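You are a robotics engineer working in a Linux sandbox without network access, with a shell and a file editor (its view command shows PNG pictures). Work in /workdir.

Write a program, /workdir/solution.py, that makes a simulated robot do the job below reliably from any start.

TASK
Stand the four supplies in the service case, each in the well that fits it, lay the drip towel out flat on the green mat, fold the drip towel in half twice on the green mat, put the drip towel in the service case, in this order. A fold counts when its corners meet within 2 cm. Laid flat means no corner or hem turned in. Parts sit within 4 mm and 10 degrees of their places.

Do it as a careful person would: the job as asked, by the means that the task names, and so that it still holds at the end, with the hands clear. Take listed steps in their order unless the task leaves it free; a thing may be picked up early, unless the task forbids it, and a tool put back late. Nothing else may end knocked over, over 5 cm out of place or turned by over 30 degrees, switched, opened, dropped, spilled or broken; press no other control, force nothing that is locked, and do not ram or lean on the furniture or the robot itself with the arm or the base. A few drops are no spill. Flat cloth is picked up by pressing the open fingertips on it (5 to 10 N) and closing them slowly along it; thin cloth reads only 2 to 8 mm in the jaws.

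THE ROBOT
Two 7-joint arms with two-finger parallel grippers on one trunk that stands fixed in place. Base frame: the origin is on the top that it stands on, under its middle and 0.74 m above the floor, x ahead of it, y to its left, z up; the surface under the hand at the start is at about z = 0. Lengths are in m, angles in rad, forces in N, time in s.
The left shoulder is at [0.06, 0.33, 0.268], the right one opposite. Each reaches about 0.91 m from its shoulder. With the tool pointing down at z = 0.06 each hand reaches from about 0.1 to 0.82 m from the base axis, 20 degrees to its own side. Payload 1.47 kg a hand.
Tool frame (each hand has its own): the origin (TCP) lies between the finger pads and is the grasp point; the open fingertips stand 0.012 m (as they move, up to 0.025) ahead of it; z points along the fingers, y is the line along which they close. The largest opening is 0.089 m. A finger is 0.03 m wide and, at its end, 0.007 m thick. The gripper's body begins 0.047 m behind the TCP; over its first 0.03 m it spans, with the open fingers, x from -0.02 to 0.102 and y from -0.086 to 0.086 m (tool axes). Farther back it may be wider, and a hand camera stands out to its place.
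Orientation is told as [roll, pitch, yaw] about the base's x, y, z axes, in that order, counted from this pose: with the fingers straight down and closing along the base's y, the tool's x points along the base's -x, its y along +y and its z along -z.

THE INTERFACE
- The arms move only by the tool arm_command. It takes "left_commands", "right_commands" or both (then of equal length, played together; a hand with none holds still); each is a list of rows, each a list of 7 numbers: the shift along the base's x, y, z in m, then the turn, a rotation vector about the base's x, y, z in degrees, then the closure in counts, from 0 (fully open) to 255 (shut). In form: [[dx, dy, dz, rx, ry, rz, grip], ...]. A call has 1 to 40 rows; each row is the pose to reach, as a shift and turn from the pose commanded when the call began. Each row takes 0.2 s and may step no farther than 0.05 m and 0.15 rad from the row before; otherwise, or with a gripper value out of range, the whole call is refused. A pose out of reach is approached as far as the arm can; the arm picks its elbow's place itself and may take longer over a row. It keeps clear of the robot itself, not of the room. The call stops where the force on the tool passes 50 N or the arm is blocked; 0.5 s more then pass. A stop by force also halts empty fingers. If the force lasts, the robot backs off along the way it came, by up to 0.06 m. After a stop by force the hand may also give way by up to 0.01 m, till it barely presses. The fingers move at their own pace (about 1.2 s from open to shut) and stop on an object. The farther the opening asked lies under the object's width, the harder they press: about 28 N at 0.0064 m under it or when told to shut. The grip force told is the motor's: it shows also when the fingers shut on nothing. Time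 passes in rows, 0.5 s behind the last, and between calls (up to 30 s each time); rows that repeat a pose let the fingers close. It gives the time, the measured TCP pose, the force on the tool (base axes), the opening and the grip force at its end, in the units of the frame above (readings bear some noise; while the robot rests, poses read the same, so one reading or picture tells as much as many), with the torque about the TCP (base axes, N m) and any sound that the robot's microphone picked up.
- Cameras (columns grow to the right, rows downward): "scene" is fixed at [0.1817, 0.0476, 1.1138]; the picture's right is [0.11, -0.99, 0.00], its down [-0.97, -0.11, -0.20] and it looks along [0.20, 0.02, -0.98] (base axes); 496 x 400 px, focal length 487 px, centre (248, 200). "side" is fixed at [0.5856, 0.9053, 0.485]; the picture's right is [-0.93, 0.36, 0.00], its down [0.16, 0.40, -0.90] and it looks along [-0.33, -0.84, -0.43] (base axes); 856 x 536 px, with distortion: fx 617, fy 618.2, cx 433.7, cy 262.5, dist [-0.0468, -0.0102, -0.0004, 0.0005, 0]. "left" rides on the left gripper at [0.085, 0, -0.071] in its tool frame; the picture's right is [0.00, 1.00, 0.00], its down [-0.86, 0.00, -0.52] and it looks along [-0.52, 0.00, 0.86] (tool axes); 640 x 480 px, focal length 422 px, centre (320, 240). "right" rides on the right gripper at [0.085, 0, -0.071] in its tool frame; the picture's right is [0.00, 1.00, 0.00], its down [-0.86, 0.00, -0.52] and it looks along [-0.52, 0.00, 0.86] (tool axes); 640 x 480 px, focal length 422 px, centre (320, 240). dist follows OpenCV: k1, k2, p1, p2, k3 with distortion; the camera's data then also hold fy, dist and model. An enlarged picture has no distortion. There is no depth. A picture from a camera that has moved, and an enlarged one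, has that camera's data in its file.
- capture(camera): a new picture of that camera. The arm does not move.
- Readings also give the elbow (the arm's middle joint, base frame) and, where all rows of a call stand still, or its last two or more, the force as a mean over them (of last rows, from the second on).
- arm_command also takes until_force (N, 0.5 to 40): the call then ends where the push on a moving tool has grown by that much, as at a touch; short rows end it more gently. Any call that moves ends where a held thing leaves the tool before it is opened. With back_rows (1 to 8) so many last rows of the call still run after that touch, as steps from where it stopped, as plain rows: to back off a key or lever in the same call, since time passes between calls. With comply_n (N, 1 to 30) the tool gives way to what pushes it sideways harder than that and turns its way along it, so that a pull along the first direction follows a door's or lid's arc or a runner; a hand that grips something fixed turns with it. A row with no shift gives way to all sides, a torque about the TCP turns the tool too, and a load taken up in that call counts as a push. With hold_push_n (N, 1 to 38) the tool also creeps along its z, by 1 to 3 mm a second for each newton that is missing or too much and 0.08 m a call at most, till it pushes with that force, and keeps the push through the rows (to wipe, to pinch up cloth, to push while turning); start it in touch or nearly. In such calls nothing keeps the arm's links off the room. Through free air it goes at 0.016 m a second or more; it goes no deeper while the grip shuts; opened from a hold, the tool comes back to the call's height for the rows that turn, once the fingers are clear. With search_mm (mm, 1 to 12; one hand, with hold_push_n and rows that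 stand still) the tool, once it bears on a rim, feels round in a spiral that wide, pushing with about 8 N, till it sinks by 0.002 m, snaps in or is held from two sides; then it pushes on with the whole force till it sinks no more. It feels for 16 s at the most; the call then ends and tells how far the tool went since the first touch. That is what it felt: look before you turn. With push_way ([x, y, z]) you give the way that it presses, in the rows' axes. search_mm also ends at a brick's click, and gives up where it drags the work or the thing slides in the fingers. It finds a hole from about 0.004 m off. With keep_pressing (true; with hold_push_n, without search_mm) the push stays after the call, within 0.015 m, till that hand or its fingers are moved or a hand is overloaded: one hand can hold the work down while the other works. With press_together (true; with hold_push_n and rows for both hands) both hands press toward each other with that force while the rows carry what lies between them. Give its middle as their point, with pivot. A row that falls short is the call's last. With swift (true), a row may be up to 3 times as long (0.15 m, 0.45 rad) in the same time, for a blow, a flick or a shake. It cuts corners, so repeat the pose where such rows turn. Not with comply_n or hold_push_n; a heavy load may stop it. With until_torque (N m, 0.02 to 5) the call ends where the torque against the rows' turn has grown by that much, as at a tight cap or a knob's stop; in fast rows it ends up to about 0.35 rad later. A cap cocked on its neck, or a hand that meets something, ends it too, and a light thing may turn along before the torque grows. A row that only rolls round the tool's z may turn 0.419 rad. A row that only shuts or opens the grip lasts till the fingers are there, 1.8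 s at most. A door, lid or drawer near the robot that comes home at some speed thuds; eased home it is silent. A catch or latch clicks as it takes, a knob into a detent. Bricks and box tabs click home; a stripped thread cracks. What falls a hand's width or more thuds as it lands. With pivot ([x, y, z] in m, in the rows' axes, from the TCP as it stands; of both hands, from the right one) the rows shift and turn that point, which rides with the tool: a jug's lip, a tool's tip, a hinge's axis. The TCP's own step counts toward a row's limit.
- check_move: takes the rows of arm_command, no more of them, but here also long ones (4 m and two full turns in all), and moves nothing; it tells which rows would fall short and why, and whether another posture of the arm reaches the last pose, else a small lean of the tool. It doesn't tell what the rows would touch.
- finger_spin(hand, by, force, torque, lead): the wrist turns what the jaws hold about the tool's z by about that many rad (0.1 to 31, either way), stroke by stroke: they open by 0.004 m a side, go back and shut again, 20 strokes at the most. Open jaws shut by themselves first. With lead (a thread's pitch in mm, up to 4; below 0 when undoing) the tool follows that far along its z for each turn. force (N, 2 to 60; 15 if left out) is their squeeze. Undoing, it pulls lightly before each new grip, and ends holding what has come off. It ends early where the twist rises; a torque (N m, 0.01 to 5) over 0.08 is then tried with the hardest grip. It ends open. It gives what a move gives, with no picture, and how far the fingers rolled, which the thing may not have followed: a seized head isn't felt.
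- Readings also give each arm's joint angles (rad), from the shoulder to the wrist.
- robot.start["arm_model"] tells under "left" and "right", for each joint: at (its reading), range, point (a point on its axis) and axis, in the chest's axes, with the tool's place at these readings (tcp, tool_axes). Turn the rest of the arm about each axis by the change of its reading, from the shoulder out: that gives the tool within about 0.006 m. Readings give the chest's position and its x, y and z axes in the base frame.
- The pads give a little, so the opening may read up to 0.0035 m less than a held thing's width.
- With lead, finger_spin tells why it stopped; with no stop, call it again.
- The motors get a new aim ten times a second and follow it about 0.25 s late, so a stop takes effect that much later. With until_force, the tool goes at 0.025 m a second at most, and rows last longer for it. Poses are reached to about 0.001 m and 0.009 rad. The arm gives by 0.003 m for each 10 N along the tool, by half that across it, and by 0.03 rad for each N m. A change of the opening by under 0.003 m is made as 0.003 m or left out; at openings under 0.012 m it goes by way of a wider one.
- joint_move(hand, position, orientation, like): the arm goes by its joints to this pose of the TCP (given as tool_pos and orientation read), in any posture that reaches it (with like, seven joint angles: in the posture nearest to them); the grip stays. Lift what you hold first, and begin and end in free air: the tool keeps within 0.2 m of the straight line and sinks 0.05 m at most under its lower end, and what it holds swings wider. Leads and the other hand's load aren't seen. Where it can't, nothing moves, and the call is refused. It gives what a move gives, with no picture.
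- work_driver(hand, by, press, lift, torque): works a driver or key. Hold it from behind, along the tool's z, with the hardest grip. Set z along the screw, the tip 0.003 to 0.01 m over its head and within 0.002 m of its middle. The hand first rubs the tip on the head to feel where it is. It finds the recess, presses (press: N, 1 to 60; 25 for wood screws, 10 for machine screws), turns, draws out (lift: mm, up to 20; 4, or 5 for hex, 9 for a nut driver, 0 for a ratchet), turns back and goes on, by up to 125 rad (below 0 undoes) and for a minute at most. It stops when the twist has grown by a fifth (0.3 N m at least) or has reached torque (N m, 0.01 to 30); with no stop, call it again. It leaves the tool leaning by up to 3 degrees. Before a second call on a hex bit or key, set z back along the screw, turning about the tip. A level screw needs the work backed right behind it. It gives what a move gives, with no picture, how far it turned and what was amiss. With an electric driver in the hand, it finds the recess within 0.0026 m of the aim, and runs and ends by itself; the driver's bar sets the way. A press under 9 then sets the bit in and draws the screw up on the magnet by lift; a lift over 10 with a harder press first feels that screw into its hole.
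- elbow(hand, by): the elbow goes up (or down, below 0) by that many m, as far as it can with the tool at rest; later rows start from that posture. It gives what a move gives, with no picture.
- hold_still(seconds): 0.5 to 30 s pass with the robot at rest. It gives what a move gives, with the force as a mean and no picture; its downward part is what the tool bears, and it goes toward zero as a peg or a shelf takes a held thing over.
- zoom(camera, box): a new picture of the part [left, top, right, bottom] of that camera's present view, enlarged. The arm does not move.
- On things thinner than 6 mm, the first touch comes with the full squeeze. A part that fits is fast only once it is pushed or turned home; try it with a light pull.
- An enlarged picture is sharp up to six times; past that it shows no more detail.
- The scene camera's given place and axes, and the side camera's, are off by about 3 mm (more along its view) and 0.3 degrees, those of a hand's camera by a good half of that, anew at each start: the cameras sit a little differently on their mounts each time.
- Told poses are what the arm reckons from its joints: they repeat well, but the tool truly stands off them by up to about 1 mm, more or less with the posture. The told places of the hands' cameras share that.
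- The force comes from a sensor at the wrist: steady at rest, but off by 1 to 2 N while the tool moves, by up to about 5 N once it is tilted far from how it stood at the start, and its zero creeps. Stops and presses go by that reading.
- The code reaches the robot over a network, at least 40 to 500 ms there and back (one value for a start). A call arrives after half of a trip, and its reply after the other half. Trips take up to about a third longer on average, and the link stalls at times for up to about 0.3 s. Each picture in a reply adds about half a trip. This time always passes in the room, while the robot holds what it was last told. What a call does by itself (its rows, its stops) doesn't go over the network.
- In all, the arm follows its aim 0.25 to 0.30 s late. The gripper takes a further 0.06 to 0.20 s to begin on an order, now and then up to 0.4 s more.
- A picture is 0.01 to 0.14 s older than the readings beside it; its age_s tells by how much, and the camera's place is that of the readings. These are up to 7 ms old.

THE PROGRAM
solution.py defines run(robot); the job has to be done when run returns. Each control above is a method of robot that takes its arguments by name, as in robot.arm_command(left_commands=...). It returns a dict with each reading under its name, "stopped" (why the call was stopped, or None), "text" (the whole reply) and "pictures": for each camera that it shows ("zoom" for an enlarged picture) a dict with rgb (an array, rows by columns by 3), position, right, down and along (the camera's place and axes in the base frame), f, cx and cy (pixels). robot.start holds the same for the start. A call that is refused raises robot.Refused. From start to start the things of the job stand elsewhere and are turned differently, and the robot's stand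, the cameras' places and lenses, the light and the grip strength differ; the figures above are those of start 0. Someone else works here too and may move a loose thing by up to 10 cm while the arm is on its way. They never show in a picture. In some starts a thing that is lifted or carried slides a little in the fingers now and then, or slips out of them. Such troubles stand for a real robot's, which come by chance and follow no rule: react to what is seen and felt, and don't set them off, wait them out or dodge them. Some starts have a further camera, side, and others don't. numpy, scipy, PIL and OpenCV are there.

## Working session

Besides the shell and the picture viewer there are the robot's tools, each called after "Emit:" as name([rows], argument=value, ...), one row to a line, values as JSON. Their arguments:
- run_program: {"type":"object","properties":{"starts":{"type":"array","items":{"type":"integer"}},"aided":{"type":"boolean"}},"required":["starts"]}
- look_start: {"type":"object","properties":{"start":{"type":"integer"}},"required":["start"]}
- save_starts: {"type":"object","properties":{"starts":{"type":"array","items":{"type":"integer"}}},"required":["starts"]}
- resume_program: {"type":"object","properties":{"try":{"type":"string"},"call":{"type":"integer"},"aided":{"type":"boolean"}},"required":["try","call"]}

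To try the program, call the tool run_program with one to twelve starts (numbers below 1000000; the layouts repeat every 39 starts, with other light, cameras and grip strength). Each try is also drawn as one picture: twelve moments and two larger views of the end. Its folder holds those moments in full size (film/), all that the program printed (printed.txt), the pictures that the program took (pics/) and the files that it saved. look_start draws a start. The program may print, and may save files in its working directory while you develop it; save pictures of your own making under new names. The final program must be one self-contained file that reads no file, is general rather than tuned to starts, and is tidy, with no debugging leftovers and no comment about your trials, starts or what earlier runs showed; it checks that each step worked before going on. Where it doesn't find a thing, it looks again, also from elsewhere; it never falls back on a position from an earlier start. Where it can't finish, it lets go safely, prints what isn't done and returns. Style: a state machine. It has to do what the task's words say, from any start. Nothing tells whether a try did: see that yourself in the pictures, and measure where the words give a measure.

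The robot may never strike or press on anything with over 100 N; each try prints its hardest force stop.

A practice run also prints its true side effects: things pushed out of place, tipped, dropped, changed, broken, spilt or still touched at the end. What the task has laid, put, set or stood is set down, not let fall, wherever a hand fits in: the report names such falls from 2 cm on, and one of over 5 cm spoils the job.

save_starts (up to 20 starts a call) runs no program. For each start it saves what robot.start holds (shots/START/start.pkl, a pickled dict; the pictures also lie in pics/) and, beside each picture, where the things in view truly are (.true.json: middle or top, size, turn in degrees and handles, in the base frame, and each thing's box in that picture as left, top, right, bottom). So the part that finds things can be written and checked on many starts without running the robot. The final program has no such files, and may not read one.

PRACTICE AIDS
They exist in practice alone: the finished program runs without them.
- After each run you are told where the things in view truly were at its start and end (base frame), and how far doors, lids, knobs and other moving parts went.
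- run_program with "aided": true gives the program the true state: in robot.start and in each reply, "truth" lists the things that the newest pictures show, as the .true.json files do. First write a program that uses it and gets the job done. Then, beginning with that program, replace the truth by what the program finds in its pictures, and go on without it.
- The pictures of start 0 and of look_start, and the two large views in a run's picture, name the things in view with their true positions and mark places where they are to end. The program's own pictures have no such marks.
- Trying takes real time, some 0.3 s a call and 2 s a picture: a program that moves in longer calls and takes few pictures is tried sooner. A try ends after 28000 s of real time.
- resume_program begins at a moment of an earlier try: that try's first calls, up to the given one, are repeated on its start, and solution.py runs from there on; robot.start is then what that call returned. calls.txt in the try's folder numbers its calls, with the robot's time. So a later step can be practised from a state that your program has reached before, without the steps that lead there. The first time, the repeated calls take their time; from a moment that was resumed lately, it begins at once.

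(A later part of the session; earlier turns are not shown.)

```bash
cd /workdir; cat src/a_geometry.py src/b_arm.py src/c_body.py
```

```text
"""Stands four supplies in a service case, then spreads, folds and stows a drip towel."""
import collections
import contextlib
import copy
import enum
import itertools
from typing import NamedTuple

import cv2
import numpy as np
from scipy import ndimage
from scipy.interpolate import BPoly
from scipy.optimize import least_squares
from scipy.spatial import ConvexHull
from scipy.spatial.transform import Rotation

HANDS = ("left", "right")
SIDE = {"left": 1.0, "right": -1.0}
OTHER = {"left": "right", "right": "left"}
UP = np.array([0.0, 0.0, 1.0])


class Setback(Exception):
    """A step did not work; the state machine decides how to go on."""


# ---------------------------------------------------------------- geometry

def vec(*values):
    return np.array(values, float)


def at(point, z):
    return vec(point[0], point[1], z)


def norm(v):
    return float(np.linalg.norm(v))


def unit(v):
    return np.asarray(v, float) / max(norm(v), 1e-9)


def heading(v):
    return float(np.arctan2(v[1], v[0]))


def along(angle):
    return vec(np.cos(angle), np.sin(angle))


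def perp(v):
    return vec(-v[1], v[0])


def wrap(angle, period=2 * np.pi):
    return (angle + period / 2) % period - period / 2


def turn(rotvec):
    return Rotation.from_rotvec(rotvec).as_matrix()


def rotvec_between(start, end):
    return Rotation.from_matrix(end @ start.T).as_rotvec()


FINGERS_DOWN = np.diag([-1.0, 1.0, -1.0])


class Pose(NamedTuple):
    p: np.ndarray
    R: np.ndarray

    def shifted(self, shift):
        return Pose(self.p + shift, self.R)

    def raised(self, height):
        return Pose(self.p + height * UP, self.R)

    def at_height(self, z):
        return Pose(at(self.p, z), self.R)

    def spun(self, angle):
        return Pose(self.p, turn(angle * UP) @ self.R)

    def place(self, points):
        return self.p + points @ self.R.T

    def local(self, points):
        return (points - self.p) @ self.R

    def times(self, other):
        return Pose(self.place(other.p), self.R @ other.R)

    def inverse(self):
        return Pose(-self.p @ self.R, self.R.T)

    def toward(self, other, share):
        spin = turn(share * rotvec_between(self.R, other.R))
        return Pose(self.p + share * (other.p - self.p), spin @ self.R)


def upright(point, yaw):
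    return Pose(np.asarray(point, float), turn(yaw * UP))


def tool(point, yaw, lean=(0.0, 0.0)):
    """Fingers down, closing across `yaw`; the wrist leans along `lean` by its length in rad."""
    tilt = turn(vec(-lean[1], lean[0], 0.0))
    return Pose(np.asarray(point, float), tilt @ turn(yaw * UP) @ FINGERS_DOWN)


def subdivide(paths, step, turn_step=0.14):
    """Cuts the hands' waypoint lists, which are equally long, into rows that run together."""
    rows = {hand: [path[0]] for hand, path in paths.items()}
    for i in range(1, len(next(iter(paths.values())))):
        legs = [(path[i - 1], path[i]) for path in paths.values()]
        count = max(max(norm(b.p - a.p) / step, norm(rotvec_between(a.R, b.R)) / turn_step)
                    for a, b in legs)
        count = max(1, int(np.ceil(count)))
        for hand, (a, b) in zip(paths, legs):
            rows[hand] += [a.toward(b, k / count) for k in range(1, count + 1)]
    return rows


# ---------------------------------------------------------------- arm model

# Balls that cover the gripper: x, y, z in the tool frame, and radius.
HAND_BALLS = np.array([
    [0.0, 0.025, -0.005, 0.022], [0.0, -0.025, -0.005, 0.022],
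    [0.0, 0.045, -0.065, 0.032], [0.0, -0.045, -0.065, 0.032],
    [0.0, 0.0, -0.11, 0.05], [0.0, 0.0, -0.17, 0.05], [0.0, 0.0, -0.23, 0.055],
    [0.085, 0.0, -0.078, 0.034], [0.055, 0.0, -0.115, 0.03], [-0.055, 0.0, -0.15, 0.03]])
LINK_RADII = vec(0.085, 0.06, 0.065, 0.085, 0.075, 0.07, 0.065, 0.065)
BALL_RADII = np.concatenate([HAND_BALLS[:, 3], LINK_RADII])
ELBOW_BALL = len(HAND_BALLS) + 3
BACK_LIMIT = -0.135               # the arms stay ahead of this x, clear of the wall
ELBOW_LIMIT = 2.85                # bent farther, the wrist meets the upper arm
CAMERA_POLE = vec(0.03, 0.0)
UNFIT = 1000.0                    # cost of a posture or path that cannot be used


def penalty(margin, wanted):
    """Zero at the wanted margin, one at none, and UNFIT below none."""
    return np.clip(1 - margin / wanted, 0, None) ** 2 + UNFIT * (margin < 0)


def gap_between(balls_a, balls_b):
    """Least distance between two arms' balls, for each leading index."""
    spans = np.linalg.norm(balls_a[..., :, None, :] - balls_b[..., None, :, :], axis=-1)
    return (spans - BALL_RADII[:, None] - BALL_RADII).min(axis=(-1, -2))


class Arm:
    """Kinematics of one arm, worked for many postures at once."""

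    def __init__(self, hand, start):
        model = start["arm_model"][hand]
        origin, axes = np.array(start["chest position"]), np.array(start["chest axes"])
        self.side = SIDE[hand]
        self.zero = np.array(model["at"])
        self.low, self.high = np.array(model["range"]).T
        self.points = origin + np.array(model["point"]) @ axes
        self.axes = np.array([unit(a) for a in np.array(model["axis"]) @ axes])
        self.skews = np.array([np.cross(np.eye(3), a) for a in self.axes])
        self.tcp = origin + np.array(model["tcp"]) @ axes
        self.tool_axes = Rotation.from_matrix((np.array(model["tool_axes"]) @ axes).T).as_matrix()
        self.shoulder = self.points[0]
        self.keep_out = []
        self.random = np.random.default_rng(0)

    def elbow_room(self, point):
        """The lean of the wrist that eases the elbow at a point near the shoulder."""
        offset = point[:2] - self.shoulder[:2]
        return np.clip(2.5 * (0.38 - norm(offset)), 0, 0.45) * unit(offset)

    def forward(self, q):
        """Tool places and axes, joint places and Jacobians of the postures q."""
        R, t = np.tile(np.eye(3), (len(q), 1, 1)), np.zeros((len(q), 3))
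        points, axes = [], []
        for i, K in enumerate(self.skews):
            points.append(R @ self.points[i] + t)
            axes.append(R @ self.axes[i])
            angle = (q[:, i] - self.zero[i])[:, None, None]
            R = R @ (np.eye(3) + np.sin(angle) * K + (1 - np.cos(angle)) * (K @ K))
            t = points[-1] - R @ self.points[i]
        p, points, axes = R @ self.tcp + t, np.stack(points, 1), np.stack(axes, 1)
        jacobian = np.concatenate([np.cross(axes, p[:, None] - points), axes], 2)
        return p, R @ self.tool_axes, points, jacobian.transpose(0, 2, 1)

    def approach(self, q, pose, steps):
        """Moves the postures to the pose with least joint motion, as the controller does."""
        for _ in range(steps):
            p, R, _, J = self.forward(q)
            error = np.concatenate([pose.p - p, np.cross(R, pose.R, axis=-2).sum(-1) / 2], 1)
            JT = J.transpose(0, 2, 1)
            dq = (JT @ np.linalg.solve(J @ JT + 1e-4 * np.eye(6), error[..., None]))[..., 0]
            q = q + dq / np.maximum(1, np.abs(dq).max(1, keepdims=True) / 0.6)
        p, R, _, _ = self.forward(q)
        return q, np.linalg.norm(pose.p - p, axis=1) + 0.1 * np.linalg.norm(pose.R - R, axis=(1, 2))

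    def postures(self, pose, now):
        """Postures that reach the pose, some of them near the present one."""
        near = now + self.random.normal(0, 0.5, (40, 7)) * np.linspace(0, 1, 40)[:, None]
        q, miss = self.approach(np.vstack([near, self.random.uniform(self.low, self.high, (90, 7))]), pose, 25)
        q = self.low + (q - self.low) % (2 * np.pi)
        return q[(miss < 0.002) & (q < self.high).all(1)]

    def balls(self, q):
        """Middles of the balls that cover the hand, the upper arm, the elbow's housing and the forearm."""
        p, R, points, J = self.forward(q)
        shoulder, elbow, wrist = points[:, 0], points[:, 3], points[:, 5]
        links = [(shoulder + elbow) / 2, points[:, 2], elbow + 0.07 * J[:, 3:, 3]]
        links += [elbow + share * (wrist - elbow) for share in np.linspace(0, 1, 5)]
        hand = p[:, None] + HAND_BALLS[:, :3] @ R.transpose(0, 2, 1)
        return np.concatenate([hand, np.stack(links, 1)], 1)

    def strain(self, q, balls):
        """How near the postures come to joint stops, the room and the robot's own columns."""
        elbow, links = balls[:, ELBOW_BALL], balls[:, ELBOW_BALL:]
        outer = np.r_[:len(HAND_BALLS), -2, -1]
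        cost = penalty(np.minimum(q - self.low, self.high - q).min(1) - 0.04, 0.35)
        cost += penalty(ELBOW_LIMIT - q[:, 3], 0.3)
        cost += 2.5 * penalty(np.abs(q[:, 5]), 0.5)
        cost += penalty((balls[..., 0] - BALL_RADII).min(1) - BACK_LIMIT, 0.1)
        cost += penalty(links[..., 2].min(1) - 0.17, 0.08)
        cost += 0.3 * penalty(self.side * elbow[:, 1] - 0.05, 0.28)
        cost += 0.3 * penalty(elbow[:, 2] - 0.17, 0.3)
        pole = np.linalg.norm(balls[..., :2] - CAMERA_POLE, axis=2) - BALL_RADII
        cost += penalty(pole.min(1) - 0.05, 0.04)
        for foot in (self.shoulder, self.shoulder * vec(1, -1, 1)):
            offset = balls[:, outer] - foot
            offset[..., 2] = np.maximum(offset[..., 2], 0)
            cost += penalty((np.linalg.norm(offset, axis=2) - BALL_RADII[outer]).min(1) - 0.075, 0.06)
        for low, high in self.keep_out:
            outside = np.linalg.norm(balls - balls.clip(low, high), axis=2) - BALL_RADII
            cost += 3 * penalty(outside.min(1), 0.07)
        housing = np.linalg.norm(balls - self.shoulder * vec(1, -1, 1.1), axis=2) - BALL_RADII
        return cost + penalty(housing.min(1) - 0.145, 0.04)

    def rehearse(self, q, rows):
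        """Cost of running the rows from each posture, and the balls in every row."""
        worst, trail = np.zeros(len(q)), []
        for pose in rows:
            moved, miss = self.approach(q, pose, 3)
            trail.append(self.balls(moved))
            jerk = 3 * penalty(0.65 - np.abs(moved - q).max(1), 0.43)
            worst = np.maximum(worst, self.strain(moved, trail[-1]) + jerk + UNFIT * (miss > 0.003))
            q = moved
        return worst, np.stack(trail, 1)

    def transit(self, starts, ends, other_balls):
        """Cost of going by the joints from each start straight to its end."""
        starts, ends = np.broadcast_arrays(starts, ends)
        shares = np.linspace(0, 1, 13)[:, None, None]
        q = (starts + shares * (ends - starts)).reshape(-1, 7)
        balls = self.balls(q)
        strain = self.strain(q, balls)
        if other_balls is not None:
            strain += penalty(gap_between(balls, other_balls), 0.04)
        strain, balls = strain.reshape(len(shares), -1), balls.reshape(len(shares), len(ends), -1, 3)
        tip = balls[:, :, :2].mean(2)
        stray = np.linalg.norm(tip - (tip[0] + shares * (tip[-1] - tip[0])), axis=2).max(0)
        lowest = (balls[..., 2] - BALL_RADII).min(2)
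        floor = np.minimum(np.minimum(lowest[0], lowest[-1]) - 0.01, 0.13)
        sag = np.minimum(tip[0, :, 2], tip[-1, :, 2]) - tip[..., 2].min(0)
        unsafe = (strain[1:-1] >= UNFIT).any(0) | (lowest < floor).any(0) | (stray > 0.17) | (sag > 0.03)
        return UNFIT * unsafe + 0.2 * strain[1:-1].max(0) + 0.05 * np.abs(ends - starts).sum(1)

    def passage(self, start, end, other_balls):
        """Cost and postures of a safe way between two postures, by a detour if need be."""
        cost = self.transit(start[None], end[None], other_balls)[0]
        if cost < UNFIT:
            return cost, [end]
        stops = start + self.random.uniform(0.2, 0.8, (1500, 1)) * (end - start)
        stops += self.random.normal(0, 1, stops.shape) * np.linspace(0.15, 0.9, len(stops))[:, None]
        balls = self.balls(stops)
        stops = stops[(self.strain(stops, balls) < 1) & (balls[..., 2].min(1) > 0.18)][:120]
        if not len(stops):
            return UNFIT, []
        costs = self.transit(start, stops, other_balls) + self.transit(stops, end, other_balls)
        return costs.min() + 0.5, [stops[np.argmin(costs)], end]


# ---------------------------------------------------------------- moving

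FULL_OPENING = 0.0887
SHUT = 255
ARRIVED = 0.012                   # a hand this near its aim has arrived
DETOUR = 1.5                      # cost of a posture that cannot be reached directly
POSTURE_DRIFT = 0.2               # the joints may stray this far from the rehearsed posture
HARMLESS = ("left the tool", "passed its limit")      # stops that held cloth may bring about
WORK_WIDTH = 0.66                 # the work reaches this far to either side of the mat's middle
CAMERA_MOUNT = vec(0.085, 0.0, -0.071)
CAMERA_PITCH = 0.544              # a hand camera looks this far off the tool's z


def closure(opening):
    return int(round(np.clip(SHUT * (1 - opening / FULL_OPENING), 0, SHUT)))


def finger_reach(opening):
    """How far the fingertips stand ahead of the tool's origin; they move on an arc."""
    return np.sqrt(0.055 ** 2 - (opening / 2 - 0.0088) ** 2) - 0.03


def camera_pose(eye, target, top):
    """Tool pose that puts the hand camera at `eye`, aimed at `target`, its top toward `top`."""
    ahead = unit(target - eye)
    right = unit(np.cross(ahead, at(top, 0.0)))
    R = np.column_stack([np.cross(right, ahead), right, ahead]) @ turn(vec(0, CAMERA_PITCH, 0))
    return Pose(eye - R @ CAMERA_MOUNT, R)


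class Route(NamedTuple):
    """A rehearsed path of one hand, with the posture to begin it in."""
    cost: float
    path: list
    posture: np.ndarray
    balls: np.ndarray
    choice: int


class Plan(NamedTuple):
    """The hands' paths, and the postures by which each free hand gets to the first waypoint."""
    cost: float
    paths: dict
    entries: list

    def leg(self, first, last, hands=HANDS):
        return {hand: path[first:last] for hand, path in self.paths.items() if hand in hands}


NO_PLAN = Plan(UNFIT, {}, [])


def handiest(options, enough=7.0):
    """Of options that each begin with a plan, the first that is cheap enough, or else the cheapest."""
    tried = []
    for option in options:
        tried.append(option)
        if option[0].cost < enough:
            break
    return min(tried, key=lambda option: option[0].cost)


class Body:
    """The robot's two arms: plans postures, moves, and checks that it arrived."""

    def __init__(self, robot):
        self.robot = robot
        self.readings = robot.start
        self.arms = {hand: Arm(hand, robot.start) for hand in HANDS}
        self.grips = {hand: closure(self.opening(hand)) for hand in HANDS}
        self.mounts = {hand: np.zeros(6) for hand in HANDS}
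        self.obstacles = {}

    def pose(self, hand):
        R = Rotation.from_euler("xyz", self.readings[hand + "_orientation"]).as_matrix()
        return Pose(np.array(self.readings[hand + "_tool_pos"]), R @ FINGERS_DOWN)

    def joints(self, hand):
        return np.array(self.readings[hand + "_joint angles"])

    def opening(self, hand):
        return self.readings[hand + "_width"]

    def force(self, hand):
        return np.array(self.readings[hand + "_wrist_force"])

    def balls(self, hand):
        return self.arms[hand].balls(self.joints(hand)[None])[0]

    def pictures(self, hands):
        """What the hands' cameras show once the arms have come to rest."""
        self.readings = self.robot.hold_still(seconds=0.5)
        views = [View(self.robot.capture(camera=hand)["pictures"][hand]).remounted(self.mounts[hand]) for hand in hands]
        for hand, view in zip(hands, views):
            view.mask_fingers(self.pose(hand), self.opening(hand))
        return views

    def picture(self, hand):
        return self.pictures([hand])[0]

    def keep_near(self, centre):
        """Keeps the arms out of the room to either side of the work, where other things stand."""
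        for arm in self.arms.values():
            ends = sorted(centre[1] + arm.side * vec(WORK_WIDTH, 2.0))
            arm.keep_out = [(vec(-1, ends[0], -1), vec(0.21, ends[1], 0.265)), (vec(-1, ends[0], -1), vec(1, ends[1], 0.09))]

    def crowding(self, balls):
        """Cost of a hand's passing near the known obstacles."""
        if not self.obstacles:
            return 0.0
        things = np.vstack(list(self.obstacles.values()))
        spans = np.linalg.norm(balls[:, :len(HAND_BALLS), None] - things[:, :3], axis=-1)
        return 2 * penalty((spans - HAND_BALLS[:, 3:] - things[:, 3]).min(), 0.025)

    def routes(self, hand, rows, path, choice, stay):
        """The best few ways for one hand to run the rows."""
        arm, now = self.arms[hand], self.joints(hand)
        q = now[None] if stay else arm.postures(rows[0], now)
        q = q[arm.strain(q, arm.balls(q)) < UNFIT] if len(q) else q
        if not len(q):
            return []
        cost, balls = arm.rehearse(q, rows)
        alike = np.abs(q[:, None] - q).max(2) < POSTURE_DRIFT
        cost += 0.5 * np.minimum((alike * cost).max(1) - cost, 5) + self.crowding(balls[np.argmin(cost)])
        if not stay:
            direct = arm.transit(now, q, None)
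            cost += np.where(direct < UNFIT, direct, DETOUR + 0.15 * np.abs(q - now).sum(1))
        return [Route(cost[i], path, q[i], balls[i], choice) for i in np.argsort(cost)[:6]
                if cost[i] < UNFIT]

    def plan(self, choices, held=(), bias=0.0):
        """Picks one of the paths offered to each hand, each `bias` dearer than the one before."""
        offered = {(hand, i): path for hand in choices for i, path in enumerate(choices[hand])}
        rows = subdivide(offered, 0.06, 0.2)
        found = {hand: [] for hand in choices}
        for (hand, i), path in offered.items():
            found[hand] += self.routes(hand, rows[hand, i], path, i, hand in held)
        teams = []
        for routes in itertools.product(*found.values()):
            other = routes[1].balls if len(routes) == 2 else self.balls(OTHER[next(iter(found))])
            cost = sum(route.cost + bias * route.choice for route in routes)
            teams.append((cost + 2 * penalty(gap_between(routes[0].balls, other).min(), 0.04), routes))
        tried = []
        for cost, routes in sorted(teams, key=lambda team: team[0]):
            postures = np.concatenate([route.posture for route in routes])
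            if cost < UNFIT and len(tried) < 6 and all(np.abs(postures - t).max() > 0.5 for t in tried):
                tried.append(postures)
                entries = self.entries({h: r for h, r in zip(found, routes) if h not in held})
                if entries is not None:
                    return Plan(cost, {h: r.path for h, r in zip(found, routes)}, entries)
        return NO_PLAN

    def entries(self, routes):
        """The best order and postures in which the hands get to their routes; None if there is none."""
        best_cost, best = UNFIT, None
        for order in itertools.permutations(routes):
            places, total, entries = {hand: self.balls(hand) for hand in HANDS}, 0.0, []
            for hand in order:
                cost, stops = self.arms[hand].passage(self.joints(hand), routes[hand].posture, places[OTHER[hand]])
                places[hand], total = routes[hand].balls[0], total + cost
                entries.append((hand, stops))
            if total < best_cost:
                best_cost, best = total, entries
        return best

    def enter(self, plan):
        """Brings the hands through free air to where their paths begin."""
        if plan is NO_PLAN:
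            raise Setback("no posture reaches the place")
        dbg('enter', round(plan.cost, 2), [(h, len(s)) for h, s in plan.entries])
        for hand, stops in plan.entries:
            for stop in stops[:-1]:
                p, R, _, _ = self.arms[hand].forward(stop[None])
                self.swing(hand, Pose(p[0], R[0]), stop)
            self.swing(hand, plan.paths[hand][0], stops[-1])

    def swing(self, hand, pose, posture):
        """Goes by the joints; where the robot finds no way, to a place nearby and straight on from there."""
        away = unit(at(pose.p - self.pose(OTHER[hand]).p, 0))
        for near in (pose, pose.shifted(0.07 * away + 0.05 * UP)):
            orientation = Rotation.from_matrix(near.R @ FINGERS_DOWN).as_euler("xyz")
            try:
                self.readings = self.robot.joint_move(
                    hand=hand, position=near.p.tolist(), orientation=orientation.tolist(), like=posture.tolist())
            except self.robot.Refused:
                continue
            return self.expect({hand: pose}) if near is pose else self.run({hand: [pose]})
        raise Setback(f"the {hand} arm cannot go there")

    def go_to(self, hand, poses):
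        """Goes through free air to the first of the poses that is handy."""
        choices = {hand: [[pose] for pose in poses]}
        try:
            self.enter(self.plan(choices, bias=0.3))
        except Setback:
            self.unfold(hand)
            self.enter(self.plan(choices, bias=0.3))

    def unfold(self, hand):
        """Goes straight up and out to where the arm has room to change its posture."""
        pose, shoulder = self.pose(hand), self.arms[hand].shoulder
        ahead = shoulder[:2] + 0.42 * unit(unit(pose.p[:2] - shoulder[:2]) + vec(1, 0))
        self.move({hand: [pose.at_height(max(pose.p[2], 0.2)), Pose(at(ahead, 0.27), pose.R)]})

    def command(self, rows, closures=None, **options):
        """Sends each hand's poses after the first, with the closures if given; tells why it stopped."""
        commands = {}
        for hand, (origin, *poses) in rows.items():
            grips = closures or [self.grips[hand]] * len(poses)
            commands[hand + "_commands"] = [
                (pose.p - origin.p).tolist() + np.degrees(rotvec_between(origin.R, pose.R)).tolist() + [grip]
                for pose, grip in zip(poses, grips)]
            self.grips[hand] = grips[-1]
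        try:
            self.readings = self.robot.arm_command(**commands, **options)
        except self.robot.Refused as refusal:
            raise Setback(f"the robot refused a move: {refusal}") from refusal
        return self.readings["stopped"]

    def move(self, paths, step=0.045, **options):
        """Runs the hands together through their waypoints; tells why it stopped, if it did."""
        rows = subdivide({hand: [self.pose(hand)] + paths[hand] for hand in paths}, step)
        for first in range(0, len(next(iter(rows.values()))) - 1, 40):
            stopped = self.command({hand: rows[hand][first:first + 41] for hand in rows}, **options)
            if stopped:
                return stopped
        return None

    def haul(self, paths, step=0.045):
        """Like run, but goes on after a slip or a passing jolt, so that the cloth is still laid down."""
        rows = subdivide({hand: [self.pose(hand)] + paths[hand] for hand in paths}, step)
        for _ in range(3):
            stopped = self.move({hand: rows[hand][1:] for hand in rows}, step + 0.004)
            if not any(word in (stopped or "") for word in HARMLESS) or max(norm(self.force(hand)) for hand in HANDS) > 10:
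                break
            done = np.argmin(sum(np.array([norm(row.p - self.pose(hand).p) for row in rows[hand][:-1]])
                                 for hand in rows))
            rows = {hand: rows[hand][done:] for hand in rows}
        self.expect({hand: path[-1] for hand, path in paths.items()})

    def expect(self, poses, tolerance=ARRIVED):
        for hand, pose in poses.items():
            if norm(self.pose(hand).p - pose.p) > tolerance:
                raise Setback(f"the {hand} hand did not arrive")

    def run(self, paths, step=0.045, tolerance=ARRIVED):
        """Like move, but the hands have to arrive."""
        self.move(paths, step)
        self.expect({hand: path[-1] for hand, path in paths.items()}, tolerance)

    def grip(self, hands, *closures, **options):
        """Works the fingers through the closures, a row each, while the hands stand still."""
        return self.command({hand: [self.pose(hand)] * (len(closures) + 1) for hand in hands}, closures, **options)
```

```bash
cd /workdir; cat src/d_vision.py
```

```text
# ---------------------------------------------------------------- seeing

MAP_CELL = 0.0015
MAP_CORNER = vec(0.0, -0.8)
MAP_SHAPE = (540, 1000)


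class View:
    """One picture with its camera."""

    def __init__(self, picture):
        self.rgb = np.ascontiguousarray(picture["rgb"])
        self.clear = np.ones(self.rgb.shape[:2], np.float32)
        self.eye = np.array(picture["position"], float)
        self.axes = np.array([picture[name] for name in ("right", "down", "along")], float)
        self.focal = float(picture["f"])
        self.centre = vec(picture["cx"], picture["cy"]) - 0.5
        self.edge_maps = {}
        self.hand = None

    def remounted(self, mount):
        """The same picture with the camera shifted and turned in its own axes."""
        view = copy.copy(self)
        view.eye, view.axes = self.eye + mount[:3] @ self.axes, turn(mount[3:]) @ self.axes
        return view

    def project(self, points):
        local = (np.asarray(points) - self.eye) @ self.axes.T
        return self.centre + self.focal * local[..., :2] / np.maximum(local[..., 2:], 1e-3)

    def on_plane(self, pixels, z):
        flat = (np.asarray(pixels, float) - self.centre) / self.focal
        rays = flat @ self.axes[:2] + self.axes[2]
        return (self.eye + rays * (z - self.eye[2]) / rays[..., 2:])[..., :2]

    def sample(self, image, points):
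        pixels = self.project(points).astype(np.float32)
        return cv2.remap(image, pixels[..., 0], pixels[..., 1], cv2.INTER_LINEAR)

    def sees(self, points):
        return self.sample(self.clear, points) > 0.99

    def edge_map(self, sigma):
        """At each pixel the squared slope of the colour, as a vector at twice its angle."""
        if sigma not in self.edge_maps:
            down, right = np.gradient(blur(np.float32(self.rgb), sigma) * sigma ** 0.7, axis=(0, 1))
            self.edge_maps[sigma] = np.dstack([(right ** 2 - down ** 2).mean(2), (2 * right * down).mean(2)])
        return self.edge_maps[sigma]

    def mask_fingers(self, pose, opening):
        self.hand = pose
        for side in (-1, 1):
            block = [(x, side * (opening / 2 + y), z) for x in (-0.02, 0.018)
                     for y, z in ((-0.003, 0.024), (0.012, 0.024), (-0.003, -0.05), (0.04, -0.05))]
            pixels = self.project(pose.place(np.array(block)))
            cv2.fillConvexPoly(self.clear, cv2.convexHull(pixels.astype(np.int32)), 0)


def blur(image, sigma):
    return cv2.GaussianBlur(image, (0, 0), sigma)


def hue_mask(rgb, hues, saturation, value):
    hsv = cv2.cvtColor(blur(rgb, 0.8), cv2.COLOR_RGB2HSV)
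    return cv2.inRange(hsv, (hues[0], saturation, value), (hues[1], 255, 255)).astype(np.float32) / 255


def yellow(rgb):
    return hue_mask(rgb, (17, 36), 95, 50)


def green(rgb):
    return hue_mask(rgb, (50, 100), 45, 35)


def map_points(z):
    i, j = np.indices(MAP_SHAPE)
    return np.dstack([MAP_CORNER[0] + i * MAP_CELL, MAP_CORNER[1] + j * MAP_CELL, np.full(MAP_SHAPE, z)])


def from_map(contour):
    return MAP_CORNER + contour.reshape(-1, 2)[:, ::-1] * MAP_CELL


def disc(radius):
    size = 2 * int(round(radius / MAP_CELL)) + 1
    return cv2.getStructuringElement(cv2.MORPH_ELLIPSE, (size, size))


def largest_blob(mask):
    count, labels, stats, _ = cv2.connectedComponentsWithStats(mask.astype(np.uint8))
    if count < 2:
        return np.zeros(mask.shape, np.uint8)
    return (labels == 1 + np.argmax(stats[1:, cv2.CC_STAT_AREA])).astype(np.uint8)


def colour_map(views, colour, z):
    """Cells that every view which sees them shows in the colour, and the cells seen."""
    points = map_points(z)
    seen, other = np.zeros(MAP_SHAPE, bool), np.zeros(MAP_SHAPE, bool)
    for view in views:
        visible = view.sees(points)
        seen |= visible
        other |= visible & (view.sample(colour(view.rgb), points) < 0.5)
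    return seen & ~other, seen


class Square(NamedTuple):
    """A rectangle on the table: `angle` is that of its first side."""
    centre: np.ndarray
    angle: float
    size: np.ndarray

    @classmethod
    def around(cls, points):
        centre, size, degrees = cv2.minAreaRect(np.float32(points * 1000))
        angle = wrap(np.radians(degrees), np.pi / 2)
        if abs(wrap(angle - np.radians(degrees), np.pi)) > 1:
            size = size[::-1]
        return cls(np.array(centre) / 1000, angle, np.array(size) / 1000)

    def place(self, ahead, left):
        return self.centre + ahead * along(self.angle) + left * perp(along(self.angle))

    def local(self, points):
        return (points - self.centre) @ np.array([along(self.angle), perp(along(self.angle))]).T

    def corners(self):
        a, b = self.size / 2
        return np.array([self.place(*c) for c in ((a, b), (-a, b), (-a, -b), (a, -b))])

    def beyond(self, points):
        """How far the points lie outside; below zero inside."""
        return (np.abs(self.local(points)) - self.size / 2).max(-1)

    def wall_balls(self, height):
        """Balls that stand for walls of this height round the rectangle."""
        inner = Square(self.centre, self.angle, self.size - 0.02).corners()
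        spots = [a + s * (b - a) for a, b in zip(inner, np.roll(inner, 1, 0))
                 for s in np.linspace(0, 1, int(norm(b - a) / 0.02), endpoint=False)]
        return np.array([[*spot, height - 0.015, 0.015] for spot in spots])


def find_box(patch, size):
    """The rectangle of this size that the patch fills best and overflows least, with its score."""
    shrink, best = 2, (-1.0, None)
    small = cv2.resize(patch.astype(np.float32), None, fx=1 / shrink, fy=1 / shrink,
                       interpolation=cv2.INTER_AREA)
    offsets = np.moveaxis(np.mgrid[-36:37, -36:37], 0, -1) * shrink * MAP_CELL
    for angle in np.radians(np.arange(-90, 90, 10)):
        beyond = (np.abs(Square(vec(0, 0), angle, size).local(offsets)) - size / 2).max(-1)
        inside, ring = beyond < -0.002, (beyond > 0.005) & (beyond < 0.02)
        scores = cv2.filter2D(small, -1, np.float32(inside / inside.sum() - ring / ring.sum()),
                              borderType=cv2.BORDER_CONSTANT)
        cell = np.unravel_index(np.argmax(scores), scores.shape)
        if scores[cell] > best[0]:
            best = scores[cell], Square(MAP_CORNER + (shrink * np.array(cell) + 0.5) * MAP_CELL, angle, size)
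    return best


def find_mat(views):
    patch = cv2.morphologyEx(np.uint8(colour_map(views, green, 0.0)[0]), cv2.MORPH_CLOSE, disc(0.004))
    patch = largest_blob(cv2.morphologyEx(patch, cv2.MORPH_OPEN, disc(0.006)))
    if patch.sum() * MAP_CELL ** 2 < 0.03:
        raise Setback("the mat is not in view")
    return Square.around(from_map(cv2.findNonZero(patch)))


class Relief:
    """Heights of the towel, from matching the grain of its weave in two views."""
    CELL = 0.001
    LEVELS = np.r_[-0.002:0.016:0.001, 0.016:0.06:0.0015]
    UNKNOWN = 0.02

    def __init__(self, views, mat, rim):
        both = np.vstack([mat.corners(), rim])
        self.origin = both.min(0) - 0.03
        x, y = np.float32(np.mgrid[[slice(a, b, self.CELL) for a, b in zip(self.origin, both.max(0) + 0.03)]])
        ground = np.dstack([x, y, 0 * x])
        grains = [self.grain(view, ground, yellow) for view in views]
        shift = self.register(*(blur(self.grain(view, ground, green), 1) for view in views))
        grains[1] = cv2.warpAffine(grains[1], shift, x.shape[::-1], flags=cv2.INTER_LINEAR | cv2.WARP_INVERSE_MAP)
        (top, left), (bottom, right) = np.int32((np.array([rim.min(0) - 0.02, rim.max(0) + 0.02]) - self.origin) / self.CELL)
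        x, y = x[top:bottom, left:right], y[top:bottom, left:right]
        scores = np.array([self.match(*(self.lifted(view, grain, x, y, z) for view, grain in zip(views, grains)))
                           for z in self.LEVELS])
        levels = self.LEVELS[:, None, None]
        weights = np.exp(25 * (scores - scores.max(0))) * (np.abs(levels - self.LEVELS[scores.argmax(0)]) < 0.0031)
        self.heights = np.where(scores.max(0) > 0.27, (weights * levels).sum(0) / weights.sum(0), self.UNKNOWN)
        self.corner = vec(x[1, 1], y[1, 1])

    @staticmethod
    def grain(view, ground, colour):
        """The fine pattern of what has this colour, as if it lay on the table."""
        mask = cv2.erode(np.float32((view.sample(colour(view.rgb), ground) > 0.5) & view.sees(ground)), np.ones((5, 5)))
        light = np.log(view.sample(np.float32(view.rgb), ground)[..., :2].sum(2) + 10) * mask
        fine, coarse = (blur(light, sigma) / (blur(mask, sigma) + 1e-4) for sigma in (0.9, 3.5))
        detail = (fine - coarse) * mask
        return np.tanh(detail / (2.25 * np.median(np.abs(detail[mask > 0])) + 1e-6)) if mask.any() else detail

    @staticmethod
    def register(first, second):
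        """The small affine shift that lays two pictures of the mat's grid on each other."""
        scores = cv2.matchTemplate(second, first[8:-8, 8:-8], cv2.TM_CCORR)
        row, column = np.array(np.unravel_index(scores.argmax(), scores.shape)) - 8
        shift = np.float32([[1, 0, column], [0, 1, row]])
        try:
            return cv2.findTransformECC(first, second, shift.copy(), cv2.MOTION_AFFINE, (3, 20, 1e-3), None, 3)[1]
        except cv2.error:
            return shift

    def lifted(self, view, grain, x, y, z):
        spread = z / (view.eye[2] - z)
        rows, columns = ((c + (c - eye) * spread - origin) / self.CELL for c, eye, origin in zip((x, y), view.eye, self.origin))
        return cv2.remap(grain, np.float32(columns), np.float32(rows), cv2.INTER_LINEAR)

    @staticmethod
    def match(a, b):
        ab, aa, bb = (blur(cv2.resize(product, None, fx=1 / 3, fy=1 / 3, interpolation=cv2.INTER_AREA), 2)
                      for product in (a * b, a * a, b * b))
        return ab / (np.sqrt(aa * bb) + 0.03)

    def __call__(self, points):
        cells = np.moveaxis((points - self.corner) / (3 * self.CELL), -1, 0)
        return ndimage.map_coordinates(self.heights, cells, order=1, cval=self.UNKNOWN)


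class Outline:
    """The towel's rim seen from above, anticlockwise, with a point every SPACING."""
    SPACING = 0.002

    def __init__(self, blob):
        contours = cv2.findContours(blob, cv2.RETR_EXTERNAL, cv2.CHAIN_APPROX_NONE)[0]
        rim = ndimage.gaussian_filter1d(from_map(max(contours, key=len)), 1.2, axis=0, mode="wrap")
        if cv2.contourArea(np.float32(rim), oriented=True) < 0:
            rim = rim[::-1]
        rim = np.vstack([rim, rim[:1]])
        run = np.r_[0, np.cumsum(np.linalg.norm(np.diff(rim, axis=0), axis=1))]
        steps = np.arange(0, run[-1], self.SPACING)
        self.points = np.column_stack([np.interp(steps, run, rim[:, k]) for k in (0, 1)])
        self.area = float(cv2.contourArea(np.float32(self.points)))
        self.centre = MAP_CORNER + np.array(ndimage.center_of_mass(blob)) * MAP_CELL
        self.box = Square.around(self.points)

    def hem(self, index, sense):
        """Direction of the rim as it leaves a point, forward or backward."""
        near = self.points[(index + sense * np.arange(4, 21)) % len(self.points)]
        way = np.linalg.svd(near - near.mean(0))[2][0]
        return way * np.sign(way @ (near[-1] - near[0]))

    def bends(self, span):
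        steps = round(span / self.SPACING)
        before = self.points - np.roll(self.points, steps, 0)
        after = np.roll(self.points, -steps, 0) - self.points
        return wrap(np.arctan2(after[:, 1], after[:, 0]) - np.arctan2(before[:, 1], before[:, 0]))

    def tips(self):
        """The points at which two straight pieces of the rim meet at a right angle or so, or more sharply."""
        bends = self.bends(0.026)
        peaks = (bends == ndimage.maximum_filter1d(bends, 19, mode="wrap")) & (bends > np.radians(45))
        return [self.points[i] for i in np.flatnonzero(peaks) if self.hem(i, 1) @ self.hem(i, -1) > np.cos(2.0)]

    def fills(self, size, short, over, notch):
        """Tells if this is a rectangle of about this size, with no deeper notch at a corner or in a side."""
        excess = self.box.size - size
        gaps = np.linalg.norm(self.points[:, None] - self.box.corners(), axis=2).min(0)
        dbg('fills', excess, gaps, -self.box.beyond(self.points).min())
        return -short < excess.min() and (excess < over).all() and max(*gaps, -self.box.beyond(self.points).min()) < notch




def sharpest_line(view, outline):
    """How much the sharpest line well inside the outline stands out from the weave."""
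    cells = np.moveaxis(np.mgrid[-0.11:0.11:0.001, -0.11:0.11:0.001], 0, -1)
    points = np.dstack([outline.centre + cells, np.full(cells.shape[:2], 0.003)])
    cloth = ndimage.binary_fill_holes(view.sample(yellow(view.rgb), points) > 0.5)
    inner = ndimage.binary_erosion(cloth, iterations=20)
    light = np.log(view.sample(np.float32(view.rgb), points).sum(2) + 10)
    light, lines = np.where(cloth, light, light[inner].mean()), []
    for angle in np.radians(np.arange(0, 180, 10)):
        a, b = np.moveaxis(Square(vec(0, 0), angle, None).local(np.moveaxis(np.mgrid[-24:25, -24:25], 0, -1)), -1, 0)
        step = np.exp(-a ** 2 / 162) * b * (np.exp(-b ** 2 / 2) - np.exp(-b ** 2 / 12.5) / 15.6)
        ridge = np.exp(-a ** 2 / 162 - b ** 2 / 2.88) * (1 - b ** 2 / 1.44)
        lines.append(np.hypot(*(cv2.filter2D(light, -1, (k - k.mean()) / np.abs(k).sum()) for k in (step, ridge))))
    lines = np.max(lines, axis=0)[inner]
    return lines.max() / np.median(lines)
```

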